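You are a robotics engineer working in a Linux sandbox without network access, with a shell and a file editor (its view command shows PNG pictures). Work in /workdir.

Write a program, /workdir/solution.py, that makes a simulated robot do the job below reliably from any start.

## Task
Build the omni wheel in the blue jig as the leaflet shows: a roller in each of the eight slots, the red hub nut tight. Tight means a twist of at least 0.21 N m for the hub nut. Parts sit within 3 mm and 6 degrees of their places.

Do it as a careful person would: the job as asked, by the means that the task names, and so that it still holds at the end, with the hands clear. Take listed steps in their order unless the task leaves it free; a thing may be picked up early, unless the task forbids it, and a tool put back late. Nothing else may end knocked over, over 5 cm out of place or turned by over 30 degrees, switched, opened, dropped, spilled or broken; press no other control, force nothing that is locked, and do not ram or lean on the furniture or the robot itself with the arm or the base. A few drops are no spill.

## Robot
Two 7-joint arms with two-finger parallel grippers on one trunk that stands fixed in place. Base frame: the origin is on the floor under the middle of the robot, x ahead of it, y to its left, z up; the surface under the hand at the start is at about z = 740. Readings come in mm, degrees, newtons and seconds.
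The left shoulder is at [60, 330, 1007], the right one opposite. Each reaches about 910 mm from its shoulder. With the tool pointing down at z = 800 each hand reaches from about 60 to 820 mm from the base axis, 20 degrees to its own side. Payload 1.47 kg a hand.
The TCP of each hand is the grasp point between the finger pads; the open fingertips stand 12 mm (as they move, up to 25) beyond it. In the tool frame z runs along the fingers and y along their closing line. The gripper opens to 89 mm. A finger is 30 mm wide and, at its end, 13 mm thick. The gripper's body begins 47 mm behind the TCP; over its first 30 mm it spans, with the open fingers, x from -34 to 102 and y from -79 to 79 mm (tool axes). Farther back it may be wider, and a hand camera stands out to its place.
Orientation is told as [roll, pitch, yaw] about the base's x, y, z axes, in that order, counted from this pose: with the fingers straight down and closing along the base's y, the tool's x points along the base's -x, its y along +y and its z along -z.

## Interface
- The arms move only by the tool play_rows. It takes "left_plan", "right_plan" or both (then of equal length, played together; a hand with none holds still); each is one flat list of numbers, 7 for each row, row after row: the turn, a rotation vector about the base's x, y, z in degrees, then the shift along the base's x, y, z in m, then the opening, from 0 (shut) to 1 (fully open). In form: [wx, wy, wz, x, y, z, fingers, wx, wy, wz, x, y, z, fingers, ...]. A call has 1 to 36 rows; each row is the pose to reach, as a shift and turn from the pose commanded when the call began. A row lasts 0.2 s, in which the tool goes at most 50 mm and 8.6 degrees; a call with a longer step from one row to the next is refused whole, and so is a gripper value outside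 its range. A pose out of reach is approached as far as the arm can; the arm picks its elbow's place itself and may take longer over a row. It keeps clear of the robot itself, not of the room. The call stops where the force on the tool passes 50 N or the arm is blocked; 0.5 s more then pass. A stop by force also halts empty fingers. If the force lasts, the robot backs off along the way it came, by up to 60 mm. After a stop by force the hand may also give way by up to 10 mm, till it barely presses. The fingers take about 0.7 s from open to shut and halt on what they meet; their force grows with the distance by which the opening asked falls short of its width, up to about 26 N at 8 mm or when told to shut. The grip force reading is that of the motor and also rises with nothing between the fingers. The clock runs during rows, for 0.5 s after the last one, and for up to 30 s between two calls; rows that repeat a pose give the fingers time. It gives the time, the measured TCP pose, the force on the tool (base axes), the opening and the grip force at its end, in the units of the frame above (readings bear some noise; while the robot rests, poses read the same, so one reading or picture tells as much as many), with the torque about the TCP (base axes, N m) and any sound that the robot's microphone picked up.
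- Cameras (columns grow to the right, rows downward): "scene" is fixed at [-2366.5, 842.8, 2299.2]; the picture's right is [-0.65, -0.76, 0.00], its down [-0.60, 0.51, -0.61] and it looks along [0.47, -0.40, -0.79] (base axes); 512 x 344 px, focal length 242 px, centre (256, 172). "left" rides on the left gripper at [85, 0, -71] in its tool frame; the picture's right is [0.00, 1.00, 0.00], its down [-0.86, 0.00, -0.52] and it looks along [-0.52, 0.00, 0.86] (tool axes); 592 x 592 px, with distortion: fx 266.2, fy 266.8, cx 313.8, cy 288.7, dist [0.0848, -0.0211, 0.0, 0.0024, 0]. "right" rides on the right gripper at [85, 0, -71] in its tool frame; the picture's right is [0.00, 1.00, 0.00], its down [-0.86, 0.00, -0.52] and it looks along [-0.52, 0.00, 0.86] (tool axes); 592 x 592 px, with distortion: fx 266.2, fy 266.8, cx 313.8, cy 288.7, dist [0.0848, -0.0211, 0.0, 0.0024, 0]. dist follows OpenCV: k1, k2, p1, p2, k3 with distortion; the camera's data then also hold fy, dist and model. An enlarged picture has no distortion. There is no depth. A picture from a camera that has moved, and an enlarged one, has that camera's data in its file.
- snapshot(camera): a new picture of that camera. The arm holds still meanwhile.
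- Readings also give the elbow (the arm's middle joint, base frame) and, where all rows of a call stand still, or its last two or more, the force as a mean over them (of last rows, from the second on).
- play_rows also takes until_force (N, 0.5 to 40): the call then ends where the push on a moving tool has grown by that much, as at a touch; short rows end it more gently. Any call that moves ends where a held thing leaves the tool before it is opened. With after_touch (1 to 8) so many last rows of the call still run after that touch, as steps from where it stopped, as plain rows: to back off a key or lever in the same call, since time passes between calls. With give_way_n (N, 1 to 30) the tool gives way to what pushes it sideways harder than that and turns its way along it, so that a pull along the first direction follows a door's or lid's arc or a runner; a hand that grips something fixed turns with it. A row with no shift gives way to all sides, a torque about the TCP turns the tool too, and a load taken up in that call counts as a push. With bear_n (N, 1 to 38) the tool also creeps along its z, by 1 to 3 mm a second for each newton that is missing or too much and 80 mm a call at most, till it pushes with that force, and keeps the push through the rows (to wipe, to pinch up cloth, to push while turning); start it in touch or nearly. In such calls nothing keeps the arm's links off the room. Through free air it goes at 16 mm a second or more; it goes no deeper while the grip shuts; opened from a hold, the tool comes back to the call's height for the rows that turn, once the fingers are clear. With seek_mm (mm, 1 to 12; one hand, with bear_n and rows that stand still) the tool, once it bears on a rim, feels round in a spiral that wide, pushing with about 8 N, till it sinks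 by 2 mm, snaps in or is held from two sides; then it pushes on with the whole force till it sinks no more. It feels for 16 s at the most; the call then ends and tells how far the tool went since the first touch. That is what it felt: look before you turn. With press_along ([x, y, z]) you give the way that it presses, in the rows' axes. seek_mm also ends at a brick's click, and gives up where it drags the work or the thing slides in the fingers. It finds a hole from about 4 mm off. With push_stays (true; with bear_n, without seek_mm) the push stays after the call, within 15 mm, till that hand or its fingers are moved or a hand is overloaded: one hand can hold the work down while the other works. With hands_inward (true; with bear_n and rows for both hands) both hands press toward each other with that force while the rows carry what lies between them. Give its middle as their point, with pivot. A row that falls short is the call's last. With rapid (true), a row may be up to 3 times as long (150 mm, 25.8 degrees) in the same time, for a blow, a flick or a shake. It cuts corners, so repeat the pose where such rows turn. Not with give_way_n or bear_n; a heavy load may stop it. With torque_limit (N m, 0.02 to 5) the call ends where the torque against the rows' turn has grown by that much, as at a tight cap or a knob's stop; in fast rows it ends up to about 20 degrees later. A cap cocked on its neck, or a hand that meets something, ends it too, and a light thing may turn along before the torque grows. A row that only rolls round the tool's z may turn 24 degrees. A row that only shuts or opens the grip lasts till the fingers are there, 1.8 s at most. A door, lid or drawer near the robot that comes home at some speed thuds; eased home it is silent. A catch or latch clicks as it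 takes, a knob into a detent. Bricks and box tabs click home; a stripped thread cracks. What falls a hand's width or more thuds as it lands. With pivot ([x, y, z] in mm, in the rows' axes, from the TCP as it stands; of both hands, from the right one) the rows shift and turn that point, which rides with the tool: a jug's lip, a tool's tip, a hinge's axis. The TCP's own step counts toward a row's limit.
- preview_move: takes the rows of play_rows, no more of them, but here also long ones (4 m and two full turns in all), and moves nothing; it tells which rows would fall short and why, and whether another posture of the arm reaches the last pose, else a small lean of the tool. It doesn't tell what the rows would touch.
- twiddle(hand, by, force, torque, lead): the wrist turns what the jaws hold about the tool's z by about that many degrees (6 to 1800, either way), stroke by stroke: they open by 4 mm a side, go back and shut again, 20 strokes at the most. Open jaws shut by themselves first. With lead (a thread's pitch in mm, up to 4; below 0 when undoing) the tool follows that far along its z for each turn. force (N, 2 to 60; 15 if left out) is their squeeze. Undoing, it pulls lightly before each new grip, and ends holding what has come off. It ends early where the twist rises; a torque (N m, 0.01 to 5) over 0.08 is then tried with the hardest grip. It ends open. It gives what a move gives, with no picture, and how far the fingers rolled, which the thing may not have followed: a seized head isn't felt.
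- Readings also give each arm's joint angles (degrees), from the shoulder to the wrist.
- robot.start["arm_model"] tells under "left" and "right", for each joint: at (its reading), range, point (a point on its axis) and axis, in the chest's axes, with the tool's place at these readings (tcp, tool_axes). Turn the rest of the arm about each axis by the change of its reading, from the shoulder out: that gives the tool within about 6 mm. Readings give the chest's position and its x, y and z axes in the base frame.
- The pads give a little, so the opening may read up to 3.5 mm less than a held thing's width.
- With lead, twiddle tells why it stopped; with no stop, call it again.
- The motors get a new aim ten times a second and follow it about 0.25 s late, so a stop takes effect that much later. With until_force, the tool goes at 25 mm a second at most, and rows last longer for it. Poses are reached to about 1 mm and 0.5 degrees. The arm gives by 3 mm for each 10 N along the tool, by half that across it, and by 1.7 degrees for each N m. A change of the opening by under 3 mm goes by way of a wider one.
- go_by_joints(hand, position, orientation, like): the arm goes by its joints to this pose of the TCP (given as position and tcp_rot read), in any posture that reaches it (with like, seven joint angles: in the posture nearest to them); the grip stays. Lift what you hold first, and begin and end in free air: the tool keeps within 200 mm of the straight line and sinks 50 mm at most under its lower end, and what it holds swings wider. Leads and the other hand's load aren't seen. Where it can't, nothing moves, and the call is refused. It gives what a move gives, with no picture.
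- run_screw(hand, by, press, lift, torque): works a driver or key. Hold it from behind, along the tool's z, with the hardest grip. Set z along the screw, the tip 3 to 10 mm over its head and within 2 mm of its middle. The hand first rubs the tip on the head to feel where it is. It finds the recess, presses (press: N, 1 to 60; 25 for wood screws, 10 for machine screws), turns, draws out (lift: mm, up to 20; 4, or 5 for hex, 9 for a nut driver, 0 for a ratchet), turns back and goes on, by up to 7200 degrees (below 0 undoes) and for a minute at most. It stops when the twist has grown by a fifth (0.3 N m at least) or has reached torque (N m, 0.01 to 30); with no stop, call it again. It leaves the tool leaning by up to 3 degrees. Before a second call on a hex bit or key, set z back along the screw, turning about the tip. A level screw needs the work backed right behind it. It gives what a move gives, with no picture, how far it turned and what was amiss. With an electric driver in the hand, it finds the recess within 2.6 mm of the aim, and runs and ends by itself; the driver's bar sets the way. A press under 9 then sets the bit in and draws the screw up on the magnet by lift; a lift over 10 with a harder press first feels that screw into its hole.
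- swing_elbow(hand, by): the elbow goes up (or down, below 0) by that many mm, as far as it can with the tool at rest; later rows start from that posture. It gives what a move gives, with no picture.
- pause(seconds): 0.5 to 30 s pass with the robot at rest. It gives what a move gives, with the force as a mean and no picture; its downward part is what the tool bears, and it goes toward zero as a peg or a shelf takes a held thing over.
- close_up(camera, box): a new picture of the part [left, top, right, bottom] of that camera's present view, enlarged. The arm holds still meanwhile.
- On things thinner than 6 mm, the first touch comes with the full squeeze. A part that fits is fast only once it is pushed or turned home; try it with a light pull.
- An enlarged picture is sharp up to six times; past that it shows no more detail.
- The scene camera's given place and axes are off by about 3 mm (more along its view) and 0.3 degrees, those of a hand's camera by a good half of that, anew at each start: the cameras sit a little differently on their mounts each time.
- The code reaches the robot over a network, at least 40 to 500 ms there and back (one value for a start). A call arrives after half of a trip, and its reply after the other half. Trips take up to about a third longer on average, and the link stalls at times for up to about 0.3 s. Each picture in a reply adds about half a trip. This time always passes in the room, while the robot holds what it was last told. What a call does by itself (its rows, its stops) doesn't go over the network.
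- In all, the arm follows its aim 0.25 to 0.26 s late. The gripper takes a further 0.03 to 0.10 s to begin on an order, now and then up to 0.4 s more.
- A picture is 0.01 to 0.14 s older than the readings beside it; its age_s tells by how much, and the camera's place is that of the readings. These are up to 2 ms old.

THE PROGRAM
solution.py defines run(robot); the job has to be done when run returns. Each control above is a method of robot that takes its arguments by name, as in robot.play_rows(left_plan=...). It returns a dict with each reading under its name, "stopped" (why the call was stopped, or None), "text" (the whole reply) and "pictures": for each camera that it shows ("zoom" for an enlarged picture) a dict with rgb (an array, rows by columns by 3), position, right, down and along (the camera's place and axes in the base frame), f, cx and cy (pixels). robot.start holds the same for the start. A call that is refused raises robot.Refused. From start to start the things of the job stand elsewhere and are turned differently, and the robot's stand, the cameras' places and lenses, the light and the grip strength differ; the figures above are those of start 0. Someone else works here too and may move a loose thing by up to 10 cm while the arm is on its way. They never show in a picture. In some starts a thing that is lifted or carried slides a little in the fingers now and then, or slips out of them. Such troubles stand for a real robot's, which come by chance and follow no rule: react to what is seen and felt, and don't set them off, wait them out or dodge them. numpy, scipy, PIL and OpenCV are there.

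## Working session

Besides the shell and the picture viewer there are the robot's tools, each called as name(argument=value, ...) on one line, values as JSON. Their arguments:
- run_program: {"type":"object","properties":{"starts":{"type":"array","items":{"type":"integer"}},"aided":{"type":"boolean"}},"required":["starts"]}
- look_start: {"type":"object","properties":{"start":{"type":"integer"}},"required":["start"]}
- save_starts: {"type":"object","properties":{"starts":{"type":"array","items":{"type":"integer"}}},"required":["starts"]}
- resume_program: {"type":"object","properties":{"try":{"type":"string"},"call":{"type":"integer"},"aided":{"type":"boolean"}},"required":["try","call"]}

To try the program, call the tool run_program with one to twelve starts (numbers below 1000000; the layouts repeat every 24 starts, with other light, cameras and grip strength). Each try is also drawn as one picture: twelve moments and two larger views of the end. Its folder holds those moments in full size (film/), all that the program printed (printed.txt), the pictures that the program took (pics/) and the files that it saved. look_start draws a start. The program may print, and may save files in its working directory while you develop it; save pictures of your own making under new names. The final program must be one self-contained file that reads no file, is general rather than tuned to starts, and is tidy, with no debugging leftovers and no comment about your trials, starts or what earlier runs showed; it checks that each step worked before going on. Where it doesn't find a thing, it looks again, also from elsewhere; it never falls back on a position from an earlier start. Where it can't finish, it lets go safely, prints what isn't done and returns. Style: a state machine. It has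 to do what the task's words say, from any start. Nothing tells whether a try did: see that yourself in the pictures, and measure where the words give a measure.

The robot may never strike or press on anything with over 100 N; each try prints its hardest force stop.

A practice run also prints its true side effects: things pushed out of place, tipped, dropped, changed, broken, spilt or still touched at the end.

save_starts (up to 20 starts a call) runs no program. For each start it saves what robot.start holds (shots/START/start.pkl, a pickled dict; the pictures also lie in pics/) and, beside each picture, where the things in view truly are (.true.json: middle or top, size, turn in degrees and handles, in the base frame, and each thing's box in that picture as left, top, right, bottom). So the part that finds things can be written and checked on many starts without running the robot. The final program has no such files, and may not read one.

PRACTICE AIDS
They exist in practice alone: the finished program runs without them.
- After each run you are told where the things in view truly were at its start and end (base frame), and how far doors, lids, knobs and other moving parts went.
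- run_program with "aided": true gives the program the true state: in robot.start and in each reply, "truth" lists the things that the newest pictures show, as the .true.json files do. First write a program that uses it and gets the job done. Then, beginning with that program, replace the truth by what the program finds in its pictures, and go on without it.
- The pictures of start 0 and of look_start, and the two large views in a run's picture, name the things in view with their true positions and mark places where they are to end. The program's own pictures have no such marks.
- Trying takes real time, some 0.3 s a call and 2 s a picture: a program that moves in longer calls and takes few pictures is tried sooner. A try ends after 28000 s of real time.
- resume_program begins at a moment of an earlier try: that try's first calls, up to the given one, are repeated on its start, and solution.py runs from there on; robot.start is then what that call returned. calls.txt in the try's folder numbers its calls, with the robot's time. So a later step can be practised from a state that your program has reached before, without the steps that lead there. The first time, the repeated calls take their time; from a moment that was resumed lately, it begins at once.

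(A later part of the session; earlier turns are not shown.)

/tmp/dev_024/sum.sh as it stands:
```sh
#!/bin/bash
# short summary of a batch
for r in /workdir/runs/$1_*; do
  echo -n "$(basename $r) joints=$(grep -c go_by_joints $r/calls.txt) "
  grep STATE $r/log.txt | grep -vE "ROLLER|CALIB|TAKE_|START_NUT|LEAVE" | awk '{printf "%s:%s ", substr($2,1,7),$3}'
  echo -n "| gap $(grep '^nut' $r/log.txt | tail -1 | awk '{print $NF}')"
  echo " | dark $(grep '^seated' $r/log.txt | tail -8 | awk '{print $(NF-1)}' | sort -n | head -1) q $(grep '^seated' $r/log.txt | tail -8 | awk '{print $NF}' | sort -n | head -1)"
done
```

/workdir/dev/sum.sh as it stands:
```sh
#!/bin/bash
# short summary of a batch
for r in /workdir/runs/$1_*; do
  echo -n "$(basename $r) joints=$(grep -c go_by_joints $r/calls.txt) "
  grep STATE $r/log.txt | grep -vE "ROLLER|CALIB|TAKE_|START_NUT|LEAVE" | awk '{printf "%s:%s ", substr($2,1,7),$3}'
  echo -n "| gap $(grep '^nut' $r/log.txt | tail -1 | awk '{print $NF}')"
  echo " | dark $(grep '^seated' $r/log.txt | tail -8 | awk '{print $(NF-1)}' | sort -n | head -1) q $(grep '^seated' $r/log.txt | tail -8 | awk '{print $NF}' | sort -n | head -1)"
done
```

run_program(starts=[36,37,38,39,40,41,42,43,44,45,46,47])

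```text
start 36: the program ran to its end; ended at 614 s after 213 calls; force stops 0; side effects: none; picture: runs/024_start36/film.png
truly, at the start (base frame, mm): lower spoke plate middle [583.0, 310.0, 766.0], turned 20.0 degrees; upper spoke plate middle [562.0, 106.0, 748.0], turned -92.0 degrees; wheel roller middle [541.0, -61.0, 761.0], turned 27.0 degrees; wheel roller middle [561.0, -101.0, 761.0], turned 27.0 degrees; wheel roller middle [580.0, -140.0, 761.0], turned 27.0 degrees; wheel roller middle [600.0, -179.0, 761.0], turned 27.0 degrees; wheel roller middle [770.0, -193.0, 761.0], turned -15.0 degrees; wheel roller middle [758.0, -235.0, 761.0], turned -15.0 degrees; wheel roller middle [747.0, -277.0, 761.0], turned -15.0 degrees; wheel roller middle [735.0, -320.0, 761.0], turned -15.0 degrees
truly, at the end (base frame, mm): lower spoke plate middle [680.0, 0.0, 789.0], turned -2.0 degrees; upper spoke plate middle [680.0, 0.0, 794.0], turned -92.0 degrees; wheel roller middle [651.0, 30.0, 783.0], turned 43.0 degrees; wheel roller middle [678.0, -42.0, 783.0], turned -3.0 degrees; wheel roller middle [638.0, 2.0, 783.0], turned 88.0 degrees; wheel roller middle [708.0, -31.0, 783.0], turned 42.0 degrees; wheel roller middle [711.0, 28.0, 783.0], turned -47.0 degrees; wheel roller middle [722.0, -2.0, 783.0], turned -92.0 degrees; wheel roller middle [649.0, -28.0, 783.0], turned -47.0 degrees; wheel roller middle [681.0, 41.0, 783.0], turned -2.0 degrees; hub nut middle [680.0, 0.0, 808.0], turned 13.0 degrees; ball dish middle [770.0, 920.0, 749.0], turned -90.0 degrees
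TAKE_ROLLER: the fingers did not close on the roller
RECOVER: the right arm did not get through: stopped in row 3 (right hand): the held thing left the tool; the commanded pose is now the measured one
The wheel is built and its nut is tight.

start 37: the program ran to its end; ended at 679 s after 247 calls; force stops 0; side effects: none; picture: runs/024_start37/film.png
truly, at the start (base frame, mm): lower spoke plate middle [617.0, 91.0, 766.0], turned 170.0 degrees; upper spoke plate middle [583.0, 272.0, 748.0], turned -145.0 degrees; wheel roller middle [614.0, -221.0, 761.0], turned -8.0 degrees; wheel roller middle [608.0, -265.0, 761.0], turned -8.0 degrees; wheel roller middle [601.0, -309.0, 761.0], turned -8.0 degrees; wheel roller middle [595.0, -352.0, 761.0], turned -8.0 degrees; wheel roller middle [700.0, -175.0, 761.0], turned 0.0 degrees; wheel roller middle [700.0, -219.0, 761.0], turned 0.0 degrees; wheel roller middle [700.0, -263.0, 761.0], turned 0.0 degrees; wheel roller middle [700.0, -307.0, 761.0], turned 0.0 degrees; hub nut middle [743.0, 263.0, 746.0], turned -150.0 degrees; roller rack middle [604.0, -287.0, 751.0], turned -98.0 degrees
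truly, at the end (base frame, mm): lower spoke plate middle [680.0, -50.0, 789.0], turned 178.0 degrees; upper spoke plate middle [680.0, -50.0, 794.0], turned 178.0 degrees; wheel roller middle [649.0, -79.0, 783.0], turned -47.0 degrees; wheel roller middle [651.0, -20.0, 783.0], turned 43.0 degrees; wheel roller middle [711.0, -22.0, 783.0], turned -47.0 degrees; wheel roller middle [681.0, -9.0, 783.0], turned -2.0 degrees; wheel roller middle [678.0, -93.0, 783.0], turned -2.0 degrees; wheel roller middle [638.0, -49.0, 783.0], turned 88.0 degrees; hub nut middle [680.0, -50.0, 808.0], turned -134.0 degrees; ball dish middle [770.0, 870.0, 749.0], turned -90.0 degrees
TIDY: the left arm did not get through: stopped in row 13 (left hand): the held thing left the tool; the commanded pose is now the measured one
The wheel is built and its nut is tight.

start 38: the program ran to its end; ended at 607 s after 224 calls; force stops 0; side effects: none; picture: runs/024_start38/film.png
truly, at the start (base frame, mm): lower spoke plate middle [600.0, -126.0, 766.0], turned 19.0 degrees; upper spoke plate middle [719.0, 71.0, 748.0], turned -115.0 degrees; wheel roller middle [611.0, -242.0, 761.0], turned 3.0 degrees; wheel roller middle [613.0, -286.0, 761.0], turned 3.0 degrees; wheel roller middle [614.0, -330.0, 761.0], turned 3.0 degrees; wheel roller middle [616.0, -374.0, 761.0], turned 3.0 degrees; wheel roller middle [755.0, -214.0, 761.0], turned 17.0 degrees; wheel roller middle [768.0, -257.0, 761.0], turned 17.0 degrees; wheel roller middle [781.0, -299.0, 761.0], turned 17.0 degrees; wheel roller middle [793.0, -341.0, 761.0], turned 17.0 degrees; hub nut middle [556.0, 204.0, 746.0], turned -25.0 degrees; roller rack middle [614.0, -309.0, 751.0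], turned -87.0 degrees; orange ball middle [787.0, 251.0, 765.0], turned -150.0 degrees
truly, at the end (base frame, mm): lower spoke plate middle [680.0, -100.0, 789.0], turned -2.0 degrees; upper spoke plate middle [680.0, -101.0, 794.0], turned -137.0 degrees; wheel roller middle [678.0, -142.0, 783.0], turned -2.0 degrees; wheel roller middle [651.0, -70.0, 783.0], turned 43.0 degrees; wheel roller middle [711.0, -72.0, 783.0], turned -46.0 degrees; wheel roller middle [649.0, -129.0, 783.0], turned -47.0 degrees; wheel roller middle [682.0, -59.0, 783.0], turned -2.0 degrees; wheel roller middle [708.0, -131.0, 783.0], turned 43.0 degrees; wheel roller middle [722.0, -101.0, 783.0], turned 88.0 degrees; wheel roller middle [638.0, -99.0, 783.0], turned 88.0 degrees; hub nut middle [680.0, -100.0, 808.0], turned -56.0 degrees; ball dish middle [770.0, 820.0, 749.0], turned -90.0 degrees
TAKE_LOWER: the lower plate is not where it was
The wheel is built and its nut is tight.

start 39: the program ran to its end; ended at 875 s after 298 calls; force stops 0; side effects: none; picture: runs/024_start39/film.png
truly, at the start (base frame, mm): lower spoke plate middle [591.0, -21.0, 766.0], turned 63.0 degrees; upper spoke plate middle [640.0, 267.0, 748.0], turned -114.0 degrees; wheel roller middle [628.0, -201.0, 761.0], turned -6.0 degrees; wheel roller middle [623.0, -244.0, 761.0], turned -6.0 degrees; wheel roller middle [619.0, -288.0, 761.0], turned -6.0 degrees; wheel roller middle [614.0, -332.0, 761.0], turned -6.0 degrees; wheel roller middle [741.0, -198.0, 761.0], turned -4.0 degrees; wheel roller middle [738.0, -242.0, 761.0], turned -4.0 degrees; wheel roller middle [735.0, -286.0, 761.0], turned -4.0 degrees; wheel roller middle [731.0, -330.0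, 761.0], turned -4.0 degrees; hub nut middle [652.0, 133.0, 746.0], turned -93.0 degrees; roller rack middle [621.0, -267.0, 751.0], turned -96.0 degrees; roller rack middle [736.0, -264.0, 751.0], turned -94.0 degrees
truly, at the end (base frame, mm): lower spoke plate middle [680.0, -100.0, 789.0], turned 88.0 degrees; upper spoke plate middle [680.0, -100.0, 794.0], turned -137.0 degrees; wheel roller middle [678.0, -142.0, 783.0], turned -2.0 degrees; wheel roller middle [649.0, -128.0, 783.0], turned -47.0 degrees; wheel roller middle [709.0, -130.0, 783.0], turned 43.0 degrees; wheel roller middle [681.0, -58.0, 783.0], turned -1.0 degrees; wheel roller middle [651.0, -70.0, 783.0], turned 43.0 degrees; wheel roller middle [638.0, -98.0, 783.0], turned -92.0 degrees; hub nut middle [680.0, -100.0, 808.0], turned -123.0 degrees
The wheel is built and its nut is tight.

start 40: the program ran to its end; ended at 547 s after 201 calls; force stops 0; side effects: none; picture: runs/024_start40/film.png
truly, at the start (base frame, mm): lower spoke plate middle [802.0, -38.0, 766.0], turned -133.0 degrees; upper spoke plate middle [616.0, 215.0, 748.0], turned -22.0 degrees; wheel roller middle [631.0, -158.0, 761.0], turned -7.0 degrees; wheel roller middle [626.0, -201.0, 761.0], turned -7.0 degrees; wheel roller middle [620.0, -245.0, 761.0], turned -7.0 degrees; wheel roller middle [615.0, -289.0, 761.0], turned -7.0 degrees; wheel roller middle [724.0, -183.0, 761.0], turned 5.0 degrees; wheel roller middle [728.0, -227.0, 761.0], turned 5.0 degrees; wheel roller middle [732.0, -271.0, 761.0], turned 5.0 degrees; wheel roller middle [736.0, -315.0, 761.0], turned 5.0 degrees; hub nut middle [602.0, 340.0, 746.0], turned -9.0 degrees; roller rack middle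 [623.0, -224.0, 751.0], turned -97.0 degrees; roller rack middle [730.0, -249.0, 751.0], turned -85.0 degrees
truly, at the end (base frame, mm): lower spoke plate middle [680.0, 0.0, 789.0], turned -92.0 degrees; upper spoke plate middle [680.0, 0.0, 794.0], turned -47.0 degrees; wheel roller middle [679.0, -42.0, 783.0], turned -2.0 degrees; wheel roller middle [650.0, -29.0, 783.0], turned -47.0 degrees; wheel roller middle [711.0, 29.0, 783.0], turned -47.0 degrees; wheel roller middle [651.0, 30.0, 783.0], turned 43.0 degrees; wheel roller middle [638.0, 1.0, 783.0], turned 89.0 degrees; wheel roller middle [681.0, 42.0, 783.0], turned -2.0 degrees; hub nut middle [680.0, 0.0, 808.0], turned -55.0 degrees; ball dish middle [770.0, 920.0, 749.0], turned -90.0 degrees
The wheel is built and its nut is tight.

start 41: the program ran to its end; ended at 597 s after 191 calls; force stops 0; side effects: none; picture: runs/024_start41/film.png
truly, at the start (base frame, mm): lower spoke plate middle [590.0, 158.0, 766.0], turned 103.0 degrees; upper spoke plate middle [802.0, 162.0, 748.0], turned 168.0 degrees; wheel roller middle [649.0, -219.0, 761.0], turned -15.0 degrees; wheel roller middle [638.0, -261.0, 761.0], turned -15.0 degrees; wheel roller middle [626.0, -304.0, 761.0], turned -15.0 degrees; wheel roller middle [615.0, -346.0, 761.0], turned -15.0 degrees; wheel roller middle [762.0, -195.0, 761.0], turned 6.0 degrees; wheel roller middle [766.0, -239.0, 761.0], turned 6.0 degrees; wheel roller middle [771.0, -282.0, 761.0], turned 6.0 degrees; wheel roller middle [776.0, -326.0, 761.0], turned 6.0 degrees; hub nut middle [570.0, 253.0, 746.0], turned 71.0 degrees; roller rack middle [632.0, -283.0, 751.0], turned -105.0 degrees
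truly, at the end (base frame, mm): lower spoke plate middle [680.0, 0.0, 789.0], turned 88.0 degrees; upper spoke plate middle [680.0, 0.0, 794.0], turned 178.0 degrees; wheel roller middle [679.0, -42.0, 783.0], turned -2.0 degrees; wheel roller middle [650.0, -29.0, 783.0], turned -47.0 degrees; wheel roller middle [638.0, 1.0, 783.0], turned -92.0 degrees; wheel roller middle [711.0, 28.0, 783.0], turned -47.0 degrees; wheel roller middle [681.0, 41.0, 783.0], turned -2.0 degrees; wheel roller middle [651.0, 30.0, 783.0], turned 43.0 degrees; wheel roller middle [709.0, -31.0, 783.0], turned 43.0 degrees; wheel roller middle [722.0, -2.0, 783.0], turned 88.0 degrees; hub nut middle [680.0, 0.0, 808.0], turned 35.0 degrees; ball dish middle [770.0, 920.0, 749.0], turned -90.0 degrees
The wheel is built and its nut is tight.

start 42: the program ran to its end; ended at 583 s after 208 calls; force stops 0; side effects: none; picture: runs/024_start42/film.png
truly, at the start (base frame, mm): lower spoke plate middle [564.0, 114.0, 766.0], turned -82.0 degrees; upper spoke plate middle [705.0, 93.0, 748.0], turned 33.0 degrees; wheel roller middle [587.0, -288.0, 761.0], turned -20.0 degrees; wheel roller middle [573.0, -329.0, 761.0], turned -20.0 degrees; wheel roller middle [558.0, -370.0, 761.0], turned -20.0 degrees; wheel roller middle [543.0, -412.0, 761.0], turned -20.0 degrees; wheel roller middle [793.0, -205.0, 761.0], turned -27.0 degrees; wheel roller middle [773.0, -244.0, 761.0], turned -27.0 degrees; wheel roller middle [753.0, -283.0, 761.0], turned -27.0 degrees; wheel roller middle [733.0, -322.0, 761.0], turned -27.0 degrees; hub nut middle [571.0, 320.0, 746.0], turned -19.0 degrees; roller rack middle [565.0, -350.0, 751.0], turned -110.0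 degrees
truly, at the end (base frame, mm): lower spoke plate middle [680.0, -100.0, 789.0], turned -92.0 degrees; upper spoke plate middle [680.0, -101.0, 794.0], turned 42.0 degrees; wheel roller middle [681.0, -59.0, 783.0], turned -2.0 degrees; wheel roller middle [678.0, -142.0, 783.0], turned -2.0 degrees; wheel roller middle [651.0, -70.0, 783.0], turned 43.0 degrees; wheel roller middle [708.0, -131.0, 783.0], turned 43.0 degrees; wheel roller middle [638.0, -99.0, 783.0], turned -92.0 degrees; wheel roller middle [722.0, -102.0, 783.0], turned -92.0 degrees; wheel roller middle [650.0, -129.0, 783.0], turned -47.0 degrees; wheel roller middle [711.0, -72.0, 783.0], turned -47.0 degrees; hub nut middle [680.0, -100.0, 808.0], turned -80.0 degrees; ball dish middle [770.0, 820.0, 749.0], turned -90.0 degrees; roller rack middle [565.0, -350.0, 751.0], turned -110.0 degrees
The wheel is built and its nut is tight.

start 43: the program ran to its end; ended at 683 s after 239 calls; force stops 0; side effects: none; picture: runs/024_start43/film.png
truly, at the start (base frame, mm): lower spoke plate middle [740.0, 254.0, 766.0], turned -15.0 degrees; upper spoke plate middle [657.0, 494.0, 748.0], turned 156.0 degrees; wheel roller middle [536.0, 84.0, 761.0], turned 16.0 degrees; wheel roller middle [548.0, 41.0, 761.0], turned 16.0 degrees; wheel roller middle [560.0, -1.0, 761.0], turned 16.0 degrees; wheel roller middle [572.0, -43.0, 761.0], turned 16.0 degrees; wheel roller middle [733.0, -28.0, 761.0], turned -36.0 degrees; wheel roller middle [707.0, -63.0, 761.0], turned -36.0 degrees; wheel roller middle [681.0, -99.0, 761.0], turned -36.0 degrees; wheel roller middle [655.0, -135.0, 761.0], turned -36.0 degrees; hub nut middle [582.0, 216.0, 746.0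], turned 74.0 degrees; roller rack middle [554.0, 20.0, 751.0], turned -74.0 degrees; roller rack middle [694.0, -82.0, 751.0], turned -126.0 degrees
truly, at the end (base frame, mm): lower spoke plate middle [680.0, 150.0, 789.0], turned -2.0 degrees; upper spoke plate middle [680.0, 150.0, 794.0], turned 132.0 degrees; wheel roller middle [711.0, 179.0, 783.0], turned 133.0 degrees; wheel roller middle [651.0, 180.0, 783.0], turned 43.0 degrees; wheel roller middle [709.0, 119.0, 783.0], turned 43.0 degrees; wheel roller middle [681.0, 192.0, 783.0], turned -1.0 degrees; wheel roller middle [638.0, 152.0, 783.0], turned -92.0 degrees; wheel roller middle [722.0, 149.0, 783.0], turned -93.0 degrees; wheel roller middle [679.0, 108.0, 783.0], turned -2.0 degrees; wheel roller middle [649.0, 122.0, 783.0], turned -47.0 degrees; hub nut middle [680.0, 150.0, 808.0], turned 56.0 degrees; orange ball middle [787.0, 444.0, 765.0], turned 161.0 degrees; ball dish middle [787.0, 444.0, 749.0], turned -103.0 degrees
The wheel is built and its nut is tight.

start 44: the program ran to its end; ended at 857 s after 262 calls; force stops 0; side effects: none; picture: runs/024_start44/film.png
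truly, at the start (base frame, mm): lower spoke plate middle [616.0, 200.0, 766.0], turned -141.0 degrees; upper spoke plate middle [783.0, 199.0, 748.0], turned -56.0 degrees; wheel roller middle [572.0, -152.0, 761.0], turned 11.0 degrees; wheel roller middle [581.0, -195.0, 761.0], turned 11.0 degrees; wheel roller middle [589.0, -239.0, 761.0], turned 11.0 degrees; wheel roller middle [598.0, -282.0, 761.0], turned 11.0 degrees; wheel roller middle [714.0, -123.0, 761.0], turned -3.0 degrees; wheel roller middle [712.0, -167.0, 761.0], turned -3.0 degrees; wheel roller middle [710.0, -211.0, 761.0], turned -3.0 degrees; wheel roller middle [708.0, -255.0, 761.0], turned -3.0 degrees; hub nut middle [645.0, 343.0, 746.0], turned -142.0 degrees
truly, at the end (base frame, mm): lower spoke plate middle [680.0, 50.0, 789.0], turned 178.0 degrees; upper spoke plate middle [680.0, 50.0, 794.0], turned -47.0 degrees; wheel roller middle [638.0, 51.0, 783.0], turned 88.0 degrees; wheel roller middle [651.0, 80.0, 783.0], turned -137.0 degrees; wheel roller middle [679.0, 8.0, 783.0], turned -2.0 degrees; wheel roller middle [649.0, 21.0, 783.0], turned -47.0 degrees; wheel roller middle [681.0, 91.0, 783.0], turned -2.0 degrees; wheel roller middle [711.0, 78.0, 783.0], turned -47.0 degrees; hub nut middle [680.0, 50.0, 808.0], turned -177.0 degrees
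SET_ROLLER: the right arm did not get through: stopped in row 11 (right hand): the held thing left the tool; the commanded pose is now the measured one
The wheel is built and its nut is tight.

start 45: the program ran to its end; ended at 854 s after 309 calls; force stops 0; side effects: none; picture: runs/024_start45/film.png
truly, at the start (base frame, mm): lower spoke plate middle [812.0, -38.0, 766.0], turned 89.0 degrees; upper spoke plate middle [598.0, 29.0, 748.0], turned -170.0 degrees; wheel roller middle [527.0, -140.0, 761.0], turned 3.0 degrees; wheel roller middle [529.0, -184.0, 761.0], turned 3.0 degrees; wheel roller middle [532.0, -228.0, 761.0], turned 3.0 degrees; wheel roller middle [535.0, -272.0, 761.0], turned 3.0 degrees; wheel roller middle [727.0, -226.0, 761.0], turned 26.0 degrees; wheel roller middle [746.0, -265.0, 761.0], turned 26.0 degrees; wheel roller middle [766.0, -305.0, 761.0], turned 26.0 degrees; wheel roller middle [785.0, -344.0, 761.0], turned 26.0 degrees; hub nut middle [706.0, 207.0, 746.0], turned -35.0 degrees; roller rack middle [531.0, -207.0, 751.0], turned -87.0 degrees; orange ball middle [704.0, 291.0, 765.0], turned 179.0 degrees; ball dish middle [704.0, 291.0, 749.0], turned -86.0 degrees
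truly, at the end (base frame, mm): lower spoke plate middle [680.0, -100.0, 789.0], turned 88.0 degrees; upper spoke plate middle [680.0, -101.0, 794.0], turned 177.0 degrees; wheel roller middle [678.0, -142.0, 783.0], turned -2.0 degrees; wheel roller middle [682.0, -59.0, 783.0], turned -2.0 degrees; wheel roller middle [649.0, -129.0, 783.0], turned -47.0 degrees; wheel roller middle [652.0, -69.0, 783.0], turned 43.0 degrees; wheel roller middle [708.0, -131.0, 783.0], turned 43.0 degrees; wheel roller middle [638.0, -99.0, 783.0], turned 87.0 degrees; hub nut middle [680.0, -100.0, 808.0], turned -29.0 degrees; ball dish middle [770.0, 820.0, 749.0], turned -90.0 degrees
SET_ROLLER: the right arm did not get through: stopped in row 16 (right hand): the held thing left the tool; the commanded pose is now the measured one
TAKE_ROLLER: the roller is not where it was
TAKE_ROLLER: the roller is not where it was
TAKE_ROLLER: the roller is not where it was
The wheel is built and its nut is tight.

start 46: the program ran to its end; ended at 721 s after 259 calls; force stops 0; side effects: none; picture: runs/024_start46/film.png
truly, at the start (base frame, mm): lower spoke plate middle [790.0, -109.0, 766.0], turned 5.0 degrees; upper spoke plate middle [761.0, 76.0, 748.0], turned -118.0 degrees; wheel roller middle [628.0, -313.0, 761.0], turned 1.0 degrees; wheel roller middle [628.0, -357.0, 761.0], turned 1.0 degrees; wheel roller middle [629.0, -401.0, 761.0], turned 1.0 degrees; wheel roller middle [630.0, -445.0, 761.0], turned 1.0 degrees; wheel roller middle [776.0, -246.0, 761.0], turned -20.0 degrees; wheel roller middle [760.0, -287.0, 761.0], turned -20.0 degrees; wheel roller middle [745.0, -328.0, 761.0], turned -20.0 degrees; wheel roller middle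 [730.0, -370.0, 761.0], turned -20.0 degrees; hub nut middle [588.0, 173.0, 746.0], turned 20.0 degrees; roller rack middle [629.0, -379.0, 751.0], turned -89.0 degrees
truly, at the end (base frame, mm): lower spoke plate middle [680.0, -100.0, 789.0], turned -2.0 degrees; upper spoke plate middle [680.0, -100.0, 794.0], turned -137.0 degrees; wheel roller middle [651.0, -70.0, 783.0], turned 43.0 degrees; wheel roller middle [638.0, -99.0, 783.0], turned -92.0 degrees; wheel roller middle [649.0, -128.0, 783.0], turned -47.0 degrees; wheel roller middle [678.0, -142.0, 783.0], turned -1.0 degrees; wheel roller middle [722.0, -101.0, 783.0], turned -92.0 degrees; hub nut middle [680.0, -100.0, 808.0], turned -16.0 degrees; ball dish middle [770.0, 820.0, 749.0], turned -90.0 degrees; roller rack middle [629.0, -378.0, 751.0], turned -89.0 degrees
SET_ROLLER: the right arm did not get through: stopped in row 16 (right hand): the held thing left the tool; the commanded pose is now the measured one
The wheel is built and its nut is tight.

start 47: the program ran to its end; ended at 640 s after 225 calls; force stops 0; side effects: none; picture: runs/024_start47/film.png
truly, at the start (base frame, mm): lower spoke plate middle [597.0, -11.0, 766.0], turned -99.0 degrees; upper spoke plate middle [797.0, -105.0, 748.0], turned -87.0 degrees; wheel roller middle [545.0, -172.0, 761.0], turned 35.0 degrees; wheel roller middle [570.0, -208.0, 761.0], turned 35.0 degrees; wheel roller middle [596.0, -244.0, 761.0], turned 35.0 degrees; wheel roller middle [621.0, -280.0, 761.0], turned 35.0 degrees; wheel roller middle [761.0, -251.0, 761.0], turned 10.0 degrees; wheel roller middle [769.0, -295.0, 761.0], turned 10.0 degrees; wheel roller middle [777.0, -338.0, 761.0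], turned 10.0 degrees; wheel roller middle [784.0, -381.0, 761.0], turned 10.0 degrees; hub nut middle [780.0, 86.0, 746.0], turned 13.0 degrees; orange ball middle [733.0, 315.0, 765.0], turned 168.0 degrees; roller rack middle [583.0, -227.0, 751.0], turned -55.0 degrees
truly, at the end (base frame, mm): lower spoke plate middle [680.0, -100.0, 789.0], turned -92.0 degrees; upper spoke plate middle [680.0, -100.0, 794.0], turned -92.0 degrees; wheel roller middle [651.0, -70.0, 783.0], turned 43.0 degrees; wheel roller middle [709.0, -131.0, 783.0], turned 43.0 degrees; wheel roller middle [638.0, -99.0, 783.0], turned 88.0 degrees; wheel roller middle [678.0, -142.0, 783.0], turned -2.0 degrees; wheel roller middle [681.0, -58.0, 783.0], turned -1.0 degrees; wheel roller middle [649.0, -128.0, 783.0], turned -47.0 degrees; hub nut middle [680.0, -100.0, 808.0], turned -12.0 degrees; ball dish middle [770.0, 820.0, 749.0], turned -90.0 degrees
TAKE_LOWER: the lower plate is not where it was
The wheel is built and its nut is tight.
```

```bash
cd /workdir; dev/sum.sh 024; grep -n -B12 -A14 "TROUBLE the fingers" runs/024_start36/log.txt | cut -c1-260
```

```text
024_start36 joints=3 SURVEY:0 SET_LOW:37 RECOVER:141 RECOVER:143 SURVEY:145 INSPECT:154 INSPECT:170 SET_UPP:178 TIGHTEN:197 CHECK_N:206 | gap 0.24 | dark 0.84 q 0.79
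024_start37 joints=3 SURVEY:0 SET_LOW:36 INSPECT:151 SET_UPP:160 TIDY:167 RECOVER:175 SURVEY:177 TIDY:182 TIDY:199 INSPECT:214 TIGHTEN:228 CHECK_N:240 | gap 0.43 | dark 0.84 q 0.65
024_start38 joints=3 SURVEY:0 RECOVER:32 SURVEY:35 SET_LOW:53 INSPECT:164 SET_UPP:172 TIDY:179 TIGHTEN:206 CHECK_N:217 | gap 0.34 | dark 0.84 q 0.68
024_start39 joints=2 SURVEY:0 SET_LOW:36 INSPECT:151 SET_UPP:160 TIDY:168 TIDY:182 TIDY:196 TIDY:210 TIDY:224 TIDY:238 TIDY:252 SEARCH:266 TIGHTEN:282 CHECK_N:291 | gap 0.23 | dark 0.84 q 0.68
024_start40 joints=2 SURVEY:0 SET_LOW:35 INSPECT:158 SET_UPP:167 TIGHTEN:185 CHECK_N:194 | gap 0.31 | dark 0.84 q 0.68
024_start41 joints=2 SURVEY:0 SET_LOW:36 INSPECT:148 SET_UPP:157 TIGHTEN:175 CHECK_N:184 | gap 0.22 | dark 0.84 q 0.75
024_start42 joints=2 SURVEY:0 SET_LOW:36 INSPECT:147 SET_UPP:155 TIDY:162 TIGHTEN:189 CHECK_N:201 | gap 0.17 | dark 0.84 q 0.62
024_start43 joints=2 SURVEY:0 SET_LOW:34 INSPECT:196 SET_UPP:205 TIGHTEN:223 CHECK_N:232 | gap 0.45 | dark 0.84 q 0.66
024_start44 joints=4 SURVEY:0 SET_LOW:36 RECOVER:90 SURVEY:92 INSPECT:101 SEARCH:104 TIDY:138 INSPECT:219 SET_UPP:228 TIGHTEN:246 CHECK_N:255 | gap 0.53 | dark 0.84 q 0.61
024_start45 joints=7 SURVEY:0 SET_LOW:37 RECOVER:150 SURVEY:152 INSPECT:161 RECOVER:166 SURVEY:169 INSPECT:178 RECOVER:183 SURVEY:186 INSPECT:195 RECOVER:200 SURVEY:203 INSPECT:212 SEARCH:215 TIDY:220 INSPECT:249 SET_UPP:257 TIDY:265 TIGHTEN:292 CHECK_N:302 | gap 0.26 | dark 0.83 q 0.64
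024_start46 joints=3 SURVEY:0 SET_LOW:35 RECOVER:148 SURVEY:150 INSPECT:160 SEARCH:163 TIDY:171 INSPECT:198 SET_UPP:207 TIDY:214 TIGHTEN:240 CHECK_N:252 | gap 0.22 | dark 0.89 q 0.71
024_start47 joints=3 SURVEY:0 RECOVER:31 SURVEY:34 SET_LOW:52 INSPECT:167 SET_UPP:175 TIDY:182 TIGHTEN:209 CHECK_N:218 | gap 0.86 | dark 0.84 q 0.51
172-set [ 0.03 -0.66 -0.56] [-0.2 -0.6  0.7]
173-  #134 283.9 r [ 725.8   -0.7  815.5   -0.3    8.3 -179.3] err [ 0.1  0.1  0.2 -0.1  0.1  0. ] F [ 0.8 -0.6 -0.1] T [0.02, 0.0, 0.02] w 15.0 J [30, 63, -7, 45, 4, 63]  
174-  #135 285.7 r [ 725.9   -0.6  857.6   -0.4    8.4 -179.3] err [ 0.1 -0.1  0.5 -0.  -0.1  0. ] F [ 0.2 -0.9 -0.1] T [0.03, 0.0, -0.06] w 15.0 J [30, 62, -7, 41, 3, 68]  
175-wheel right [679.48  -0.99 762.88   0.     0.     0.35] 0.89
176-seated 0 [ 0.54 -0.12  0.12] [ 0.16 -0.    0.7 ] 1.0 0.97
177-STATE TAKE_ROLLER 136
178-transfer right [ 769.19 -190.55  761.      0.     -0.   -105.17] 1 [  8.     0.   -32.43   0.     0.     0.  ] (0.0, np.float64(6.0), np.float64(12.0)) (180.0, np.float64(0.0), np.float64(8.0))
179-  #137 291.3 r [ 766.1 -188.6  836.2    6.1   11.9 -103.9] err [ 1.   0.2 -0.7 -0.2 -0.1 -0.2] F [ 0.3 -0.1  0. ] T [0.03, -0.02, -0.01] w 19.0 J [2, 51, 10, 65, 0, 53]  
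180-roller [ 769.19 -190.55  761.      0.     -0.   -105.17] [ 769.86 -192.15  760.99    0.05   -0.   -105.02] 0.94
181-  #139 293.7 r [ 766.8 -190.2  808.2    6.1   11.9 -103.8] err [-0.7 -0.   0.6  0.3 -0.1  0.4] F [ 0.1 -0.3  0.7] T [0.0, 0.03, 0.01] w 19.0 J [2, 53, 10, 67, 0, 49]  
182-  #140 295.4 r [ 766.8 -190.2  794.2    6.1   11.9 -103.8] err [ 0.3 -0.4  0.9  0.2  0.4  0.3] F [ 0.6 -1.1  0.3] T [-0.01, -0.01, 0.01] w 19.0 J [2, 54, 11, 67, 0, 47] {'until_force': 5.0} 
183-  #141 296.9 r [ 766.9 -190.4  794.6    6.2   12.1 -103.7] err [ 1.  -0.   3.5  0.3  0.2 -0.2] F [-0.3 -0.6  3.3] T [-0.02, 0.0, 0.02] w 2.5 J [2, 54, 10, 67, 0, 47]  
184:TROUBLE the fingers did not close on the roller
185-STATE RECOVER 141
186-  #143 300.2 r [ 767.9 -190.4  862.2    6.5   12.3 -103.9] err [  0.    0.3 -44.9   0.3   0.2   0. ] F [ 1.2 -0.3  2.6] T [0.02, 0.06, 0.0] w 0.0 J [2, 52, 11, 67, 0, 49]  ['stopped in row 3 (right hand): the held thing left the tool; the commanded pose is
187-TROUBLE the right arm did not get through: stopped in row 3 (right hand): the held thing left the tool; the commanded pose is now the measured one
188-STATE RECOVER 143
189-  #145 304.2 r [ 765.8 -190.1  862.1    6.3   12.3 -104. ] err [-0.3  0.3  0.3  0.   0.   0. ] F [0.  0.1 0.5] T [0.0, 0.01, 0.0] w 0.0 J [1, 49, 11, 65, 0, 54]  
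190-STATE SURVEY 145
191-  #147 312.9 r [ 540. -170. 1080.    0.  -10.  -10.] err [ 1.   0.2  0.1  0.  -0.2 -0.1] F [ 0.3 -0.2 -0.8] T [0.03, 0.01, 0.04] w 88.7 J [-5, -2, 26, 103, -4, 70]  
192-leaflet [827.96 -78.   740.     0.     0.    -1.5 ]
193-scan left lower plate [ 756.56 -203.48] [ 764.75 -211.06  739.84   -0.      0.     25.13] [0.16, 0.13]
194-scan left upper plate [559.3  107.06] [563.26 105.46 740.28   0.    -0.    -1.98] [0.87]
195-scan left hub nut [726.28 436.27] [726.23 436.15 738.38  -0.     0.    -2.77] [0.85]
196-scan right rack [ 751.59 -254.52] [ 754.55 -255.49  741.67    0.     -0.   -104.73] [0.73]
197-scan right rack [ 570.65 -121.83] [ 571.77 -120.3   740.36    0.     -0.    -63.06] [0.77]
198-STATE INSPECT 154
```

```bash
cd /workdir; grep -nE "^(STATE (SURVEY|SEARCH|TIDY|RECOVER|INSPECT)|TROUBLE|scan.*rack|make_out|tidy|put down|roller|transfer)" runs/024_start45/log.txt | cut -c1-170 | sed -n 1,70p | grep -v "\[0\.[012][0-9]*\]$"
```

```text
1:STATE SURVEY 0
9:scan right rack [ 753.59 -282.67] [ 758.12 -283.43  738.56    0.     -0.    -63.38] [0.67]
10:scan right rack [ 530.43 -206.28] [ 532.31 -205.24  739.17    0.     -0.    -86.47] [0.79]
54:transfer right [ 528.24 -139.37  761.      0.     -0.    -86.47] 6 [  0.     0.   -28.95   0.     0.     0.  ] (0.0, np.float64(0.0), np.float64(0.0)) (0.0, np.float64
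56:roller [ 528.24 -139.37  761.      0.     -0.    -86.47] [ 526.84 -140.1   761.16    0.09   -0.    -86.36] 0.95
73:transfer right [ 530.95 -183.29  761.      0.     -0.    -86.47] 2 [  0.     0.   -28.95   0.     0.     0.  ] (0.0, np.float64(0.0), np.float64(0.0)) (180.0, np.float
75:roller [ 530.95 -183.29  761.      0.     -0.    -86.47] [ 529.46 -184.28  761.17   -0.06   -0.    -86.51] 0.97
92:transfer right [ 728.54 -224.43  761.      0.     -0.    -63.38] 3 [  0.     0.   -28.95   0.     0.     0.  ] (0.0, np.float64(0.0), np.float64(0.0)) (180.0, np.float
94:roller [ 728.54 -224.43  761.      0.     -0.    -63.38] [ 726.79 -226.08  761.11    0.13   -0.    -63.19] 0.95
111:transfer right [ 748.26 -263.77  761.      0.     -0.    -63.38] 7 [  0.     0.   -28.95   0.     0.     0.  ] (0.0, np.float64(0.0), np.float64(0.0)) (0.0, np.float6
113:roller [ 748.26 -263.77  761.      0.     -0.    -63.38] [ 746.27 -265.2   761.15    0.01   -0.    -63.23] 0.97
130:transfer right [ 533.66 -227.2   761.      0.     -0.    -86.47] 1 [  0.     0.   -28.95   0.     0.     0.  ] (0.0, np.float64(0.0), np.float64(0.0)) (180.0, np.floa
132:roller [ 533.66 -227.2   761.      0.     -0.    -86.47] [ 532.03 -228.12  761.15   -0.01   -0.    -86.53] 0.99
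149:transfer right [ 536.37 -271.12  761.      0.     -0.    -86.47] 5 [  0.     0.   -28.95   0.     0.     0.  ] (0.0, np.float64(0.0), np.float64(0.0)) (0.0, np.float6
151:roller [ 536.37 -271.12  761.      0.     -0.    -86.47] [ 534.77 -271.06  761.05    0.29   -0.    -86.51] 0.73
168:transfer right [ 767.98 -303.1   761.      0.     -0.    -63.38] 4 [  0.     0.   -28.95   0.     0.     0.  ] (0.0, np.float64(0.0), np.float64(0.0)) (180.0, np.floa
170:roller [ 767.98 -303.1   761.      0.     -0.    -63.38] [ 765.83 -304.23  761.13    0.4    -0.    -63.38] 0.96
187:transfer right [ 787.7  -342.44  761.      0.     -0.    -63.38] 0 [ -8.     0.   -29.98   0.     0.     0.  ] (0.0, np.float64(0.0), np.float64(-8.0)) (180.0, np.flo
189:roller [ 787.7  -342.44  761.      0.     -0.    -63.38] [ 784.61 -342.11  761.09    0.85   -0.    -63.61] 0.78
196:TROUBLE the right arm did not get through: stopped in row 16 (right hand): the held thing left the tool; the commanded pose is now the measured one
197:STATE RECOVER 150
199:STATE SURVEY 152
205:scan right rack [ 755.61 -286.69] [ 756.78 -284.74  741.06    0.     -0.    -63.27] [0.82]
206:scan right rack [ 530.44 -208.28] [ 531.14 -207.    740.86    0.     -0.    -86.43] [0.77]
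207:STATE INSPECT 161
220:transfer right [ 527.04 -141.13  761.      0.     -0.    -86.43] 0 [  0.     0.   -28.95   0.     0.     0.  ] (0.0, np.float64(0.0), np.float64(0.0)) (0.0, np.float6
222:roller [ 527.04 -141.13  761.      0.     -0.    -86.43] [ 524.46 -143.19  761.01   -1.58   -0.    -86.57] 0.28
223:TROUBLE the roller is not where it was
224:STATE RECOVER 166
227:STATE SURVEY 169
233:scan right rack [ 755.61 -284.68] [ 756.98 -284.29  740.63    0.     -0.    -63.29] [0.82]
234:scan right rack [ 530.45 -208.29] [ 531.14 -206.51  740.63    0.     -0.    -86.44] [0.78]
235:STATE INSPECT 178
248:transfer right [ 527.04 -140.63  761.      0.     -0.    -86.44] 0 [  0.     0.   -28.95   0.     0.     0.  ] (0.0, np.float64(0.0), np.float64(0.0)) (180.0, np.floa
250:roller [ 527.04 -140.63  761.      0.     -0.    -86.44] [ 525.22 -144.87  761.     -0.75   -0.    -86.72] 0.22
251:TROUBLE the roller is not where it was
252:STATE RECOVER 183
255:STATE SURVEY 186
261:scan right rack [ 755.6  -284.67] [ 757.19 -284.17  741.06    0.     -0.    -63.21] [0.81]
262:scan right rack [ 530.45 -208.28] [ 531.39 -206.63  740.79    0.     -0.    -86.38] [0.76]
263:STATE INSPECT 195
276:transfer right [ 527.22 -140.77  761.      0.     -0.    -86.38] 0 [  0.     0.   -28.95   0.     0.     0.  ] (0.0, np.float64(0.0), np.float64(0.0)) (0.0, np.float6
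278:roller [ 527.22 -140.77  761.      0.     -0.    -86.38] [ 528.34 -144.23  761.02    1.01   -0.    -86.27] 0.18
279:TROUBLE the roller is not where it was
280:STATE RECOVER 200
283:STATE SURVEY 203
289:scan right rack [ 755.62 -284.68] [ 756.82 -284.64  741.42    0.     -0.    -63.25] [0.82]
290:scan right rack [ 530.46 -208.28] [ 531.1  -206.99  741.22    0.     -0.    -86.41] [0.76]
291:STATE INSPECT 212
303:STATE SEARCH 215
306:make_out roller [ 730. -166.] [(array([ 734.46, -170.2 ,  748.82,   58.03,   12.78, -159.88]), 0.88), (array([ 734.46, -170.2 ,  748.78,   56.45,    6.8 , -169.31]), 
307:STATE TIDY 220
308:tidy roller [ 734.41 -170.1   749.59   55.85    0.   -179.43] ('right', array([ 733.35, -166.28,  771.52,    0.  ,  -18.  ,  -74.43]))
319:put down [ 648.29 -216.29  753.23   -0.27  -12.74   96.31]
324:make_out roller [ 648.29 -216.29] [(array([ 648.51, -218.45,  752.47,   -0.12,   -1.02,  -83.55]), 0.82), (array([ 648.51, -218.45,  752.47,   -0.13,   -0.89,  -83.57
326:transfer right [ 648.62 -218.54  753.85    0.12    0.     96.44] 0 [  0.     0.   -28.95   0.     0.     0.  ] (0.0, np.float64(0.0), np.float64(0.0)) (180.0, np.floa
328:roller [ 648.62 -218.54  753.85    0.12    0.     96.44] [ 648.61 -218.31  753.59   -0.1     0.     96.42] 0.92
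344:STATE INSPECT 249
375:STATE TIDY 265
376:tidy hub nut [706.39 206.86 740.     0.     0.    25.32] ('left', array([706.39, 206.86, 766.88,   0.  ,   0.  , 119.19]))
387:put down [600.01 108.02 740.85   0.06  -0.43  56.49]
```

```bash
cd /workdir; awk '/STATE TAKE_NUT/{f=1} f' runs/024_start39/log.txt | grep -vE "^  #" | cut -c1-190 | sed -n 1,62p; grep leaflet runs/024_start39/log.txt; awk '/STATE TAKE_NUT/{f=1} f' runs/024_start37/log.txt | grep -E "^(tidy|put|TROU|scan|make)" | cut -c1-150
```

```text
STATE TAKE_NUT 168
fetch hub nut None
STATE TIDY 168
tidy hub nut [649.24 132.75 740.    -0.    -0.    27.25] ('left', array([649.24, 132.75, 766.88,   0.  ,   0.  , 160.81]))
pick hub nut [649.24 132.75 740.    -0.    -0.    27.25] [652.23 132.58 740.42   0.     0.    27.32] 0.93
load hub nut [  -0.34    0.4   -26.68   -0.     -0.14 -133.48] -> [  -0.17   -0.04  -26.55    0.95   -0.99 -133.55] 0.92
put down [611.79  95.74 740.55   1.02  -1.06  31.35]
make_out hub nut [611.79  95.74] [(array([609.46,  96.74, 740.82,   3.14,   9.99,   1.56]), 0.92), (array([605.07,  92.15, 762.95, -75.24,  60.61,  85.54]), 0.13)]
STATE TIDY 182
tidy hub nut [609.56  96.7  741.82   3.14   9.99   1.56] ('left', array([613.76,  95.5 , 768.34,   0.  ,  -9.  , 164.04]))
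pick hub nut [609.56  96.7  741.82   3.14   9.99   1.56] [611.58  96.08 740.     0.     0.     0.89] 0.94
load hub nut [  -2.     -0.29  -27.12   -2.8    -8.45 -162.89] -> [  -2.27   -0.03  -26.47   -1.58   -8.48 -163.02] 0.93
put down [612.49  96.17 740.48   0.93  -0.57   2.08]
make_out hub nut [612.49  96.17] [(array([605.16,  93.51, 756.09, -58.64,  75.44, 106.05]), 0.11), (array([604.71,  94.09, 752.02, -57.97,  75.6 , 106.48]), 0.1), (array([609.61,  96.56, 740
STATE TIDY 196
tidy hub nut [609.71  96.52 741.89   3.28  10.4    2.55] ('left', array([613.97,  95.37, 768.41,   0.  ,  -9.  , 164.93]))
pick hub nut [609.71  96.52 741.89   3.28  10.4    2.55] [612.26  96.1  740.     0.     0.     2.  ] 0.95
load hub nut [  -3.08    0.44  -26.64   -2.72   -8.48 -162.79] -> [  -2.73   -0.07  -26.77   -1.37   -8.98 -162.89] 0.92
put down [612.03  95.56 740.64   1.3   -0.28   1.89]
make_out hub nut [612.03  95.56] [(array([605.08, 101.43, 753.89, -66.13,  72.03, 115.13]), 0.11), (array([609.41,  96.26, 741.01,   2.76,  10.2 ,   2.08]), 0.92), (array([605.98, 103.24, 76
STATE TIDY 210
tidy hub nut [609.49  96.23 741.83   2.76  10.2    2.08] ('left', array([613.75,  95.23, 768.36,   0.  ,  -9.  , 166.84]))
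pick hub nut [609.49  96.23 741.83   2.76  10.2    2.08] [611.65  95.46 740.     0.     0.     1.68] 0.95
load hub nut [  -1.37    0.12  -27.01   -2.15   -8.54 -165.16] -> [  -1.57    0.07  -26.89   -1.97   -8.22 -165.24] 0.92
put down [612.53  95.63 740.27   0.13  -0.19  -0.3 ]
make_out hub nut [612.53  95.63] [(array([610.38,  96.51, 740.61,   3.37,   9.78,   0.18]), 0.93), (array([610.37,  96.46, 740.69,   3.12,   9.84,   0.21]), 0.93), (array([610.36,  96.45, 74
STATE TIDY 224
tidy hub nut [610.47  96.42 741.79   3.12   9.84   0.21] ('left', array([614.62,  95.11, 768.32,   0.  ,  -9.  , 162.5 ]))
pick hub nut [610.47  96.42 741.79   3.12   9.84   0.21] [612.43  95.77 740.     0.     0.    -0.39] 0.95
load hub nut [  -1.37   -0.08  -26.61   -2.54   -8.64 -162.9 ] -> [  -1.74   -0.05  -26.51   -1.55   -8.8  -163.04] 0.93
put down [611.99  95.68 740.44   1.25  -0.24   1.52]
make_out hub nut [611.99  95.68] [(array([609.67,  96.67, 740.78,   3.73,  10.19,   1.78]), 0.91), (array([609.66,  96.69, 740.78,   3.86,  10.22,   1.83]), 0.91), (array([604.7 ,  93.91, 75
STATE TIDY 238
tidy hub nut [609.77  96.65 741.89   3.86  10.22   1.83] ('left', array([613.95,  95.21, 768.41,   0.  ,  -9.  , 160.99]))
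pick hub nut [609.77  96.65 741.89   3.86  10.22   1.83] [611.67  95.8  740.     0.     0.     1.36] 0.95
load hub nut [  -2.82    0.31  -26.59   -3.25   -8.5  -159.59] -> [  -2.99    0.16  -26.57   -3.75   -8.14 -159.9 ] 0.95
put down [612.52  96.08 740.58  -0.86   0.07   4.7 ]
make_out hub nut [612.52  96.08] [(array([609.56,  97.4 , 740.78,   3.75,  10.03,   5.04]), 0.92), (array([592.63, 102.87, 750.63, 110.29, -67.71,  64.24]), 0.11), (array([609.53,  97.4 , 74
STATE TIDY 252
tidy hub nut [609.64  97.36 741.88   3.8   10.17   5.17] ('left', array([613.89,  96.18, 768.4 ,   0.  ,  -9.  , 164.54]))
pick hub nut [609.64  97.36 741.88   3.8   10.17   5.17] [611.59  96.59 740.     0.     0.     4.61] 0.94
load hub nut [  -1.94   -0.03  -27.03   -3.23   -8.41 -159.54] -> [  -2.03   -0.08  -26.47   -1.68   -8.69 -159.68] 0.96
put down [611.98  96.27 740.62   1.27  -0.71   4.98]
make_out hub nut [611.98  96.27] []
STATE SEARCH 266
scan left hub nut [602.35  98.06] [611.38  96.79 740.3    0.     0.     5.15] [0.89]
STATE TAKE_NUT 269
fetch hub nut ('right', array([ 611.38,   96.79,  767.68,   -0.  ,   -0.  , -150.  ]))
pick hub nut [611.38  96.79 740.     0.     0.     5.15] [611.58  96.64 740.33  -0.     0.     5.07] 0.96
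STATE START_NUT 276
load hub nut [ -0.15  -0.27 -27.67   0.36  -0.06 155.47] -> [ -0.27  -0.25 -27.59   0.33  -0.29 150.46] 0.96
lowered [680.37 -99.67 812.91   0.09  -0.08 -13.34] target [680.15 -99.77 812.99  -0.     0.    46.78] [0.6 0.3 0.6]
twiddle [ 680.  -100.   838.6    0.1   -0.5 -163.6] 47.2 ['chest position: [0.2, 0.1, 1007.0]', 'chest axes: [[1.0, 0.0, 0.0], [0.0, 1.0, 0.0], [0.0, 0.0, 1.0]]', 'fingers rolled: 360.0', 's
STATE TIGHTEN 282
nut [680.23 -99.67 811.38   0.02   0.02  16.4 ] 0.98 gap 9.09
twiddle [ 680.2 -100.2  836.5    0.6   -0.5 -163.4] 47.2 ['chest position: [0.2, 0.1, 1007.0]', 'chest axes: [[1.0, 0.0, 0.0], [0.0, 1.0, 0.0], [0.0, 0.0, 1.0]]', 'fingers rolled: 720.0', 's
nut [680.57 -99.8  807.9   -0.09   0.08  17.86] 0.96 gap 5.61
twiddle [ 679.6 -100.1  832.5   -0.3   -0.3 -162.4] 46.9 ['chest position: [0.2, 0.1, 1007.0]', 'chest axes: [[1.0, 0.0, 0.0], [0.0, 1.0, 0.0], [0.0, 0.0, 1.0]]', 'fingers rolled: 720.0', 's
nut [680.09 -99.64 804.08  -0.18   0.24  19.71] 0.95 gap 1.79
twiddle [ 679.7  -99.9  829.7   -0.1   -0.2 -135.6] 47.1 ['chest axes: [[1.0, 0.0, 0.0], [0.0, 1.0, 0.0], [0.0, 0.0, 1.0]]', 'fingers rolled: 385.0', 'strokes: 5', 'stopped: the twist at the
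STATE CHECK_NUT 291
nut [680.37 -99.3  802.52  -0.29   0.     0.14] 0.89 gap 0.23
leaflet [859.19 -62.   740.     0.     0.    15.5 ]
tidy hub nut [741.32 260.86 740.    -0.     0.     0.48] ('left', array([741.32, 260.86, 766.88,   0.  ,   0.  , 170.26]))
TROUBLE the left arm did not get through: stopped in row 13 (left hand): the held thing left the tool; the commanded pose is now the measured one
scan left hub nut [570.65 140.19] [ 570.48  140.19  753.5  -180.      0.      3.22] [0.95]
tidy hub nut [ 570.48  140.19  753.   -180.      0.      3.22] ('left', array([576.91, 152.2 , 767.53,   0.  ,  54.  , 421.84]))
put down [539.63  36.78 756.16 -90.86 -31.7   90.73]
scan left hub nut [529.61  32.97] [527.3   31.59 735.94  -0.     0.    16.44] [0.24]
make_out hub nut [539.63  36.78] [(array([538.71,  33.6 , 756.98, -61.69,  77.09, 117.64]), 0.75), (array([538.69,  33.58, 756.87, -63.21,  76.37, 116
tidy hub nut [538.55  33.58 755.39 -61.69  77.09 117.64] ('left', array([517.23,  33.6 , 772.69,   0.  , -18.  , 359.94]))
put down [ 539.66   36.    743.2    -4.12   17.29 -103.59]
scan left hub nut [539.72  34.47] [539.54  34.07 740.93  -0.     0.    17.06] [0.9]
```

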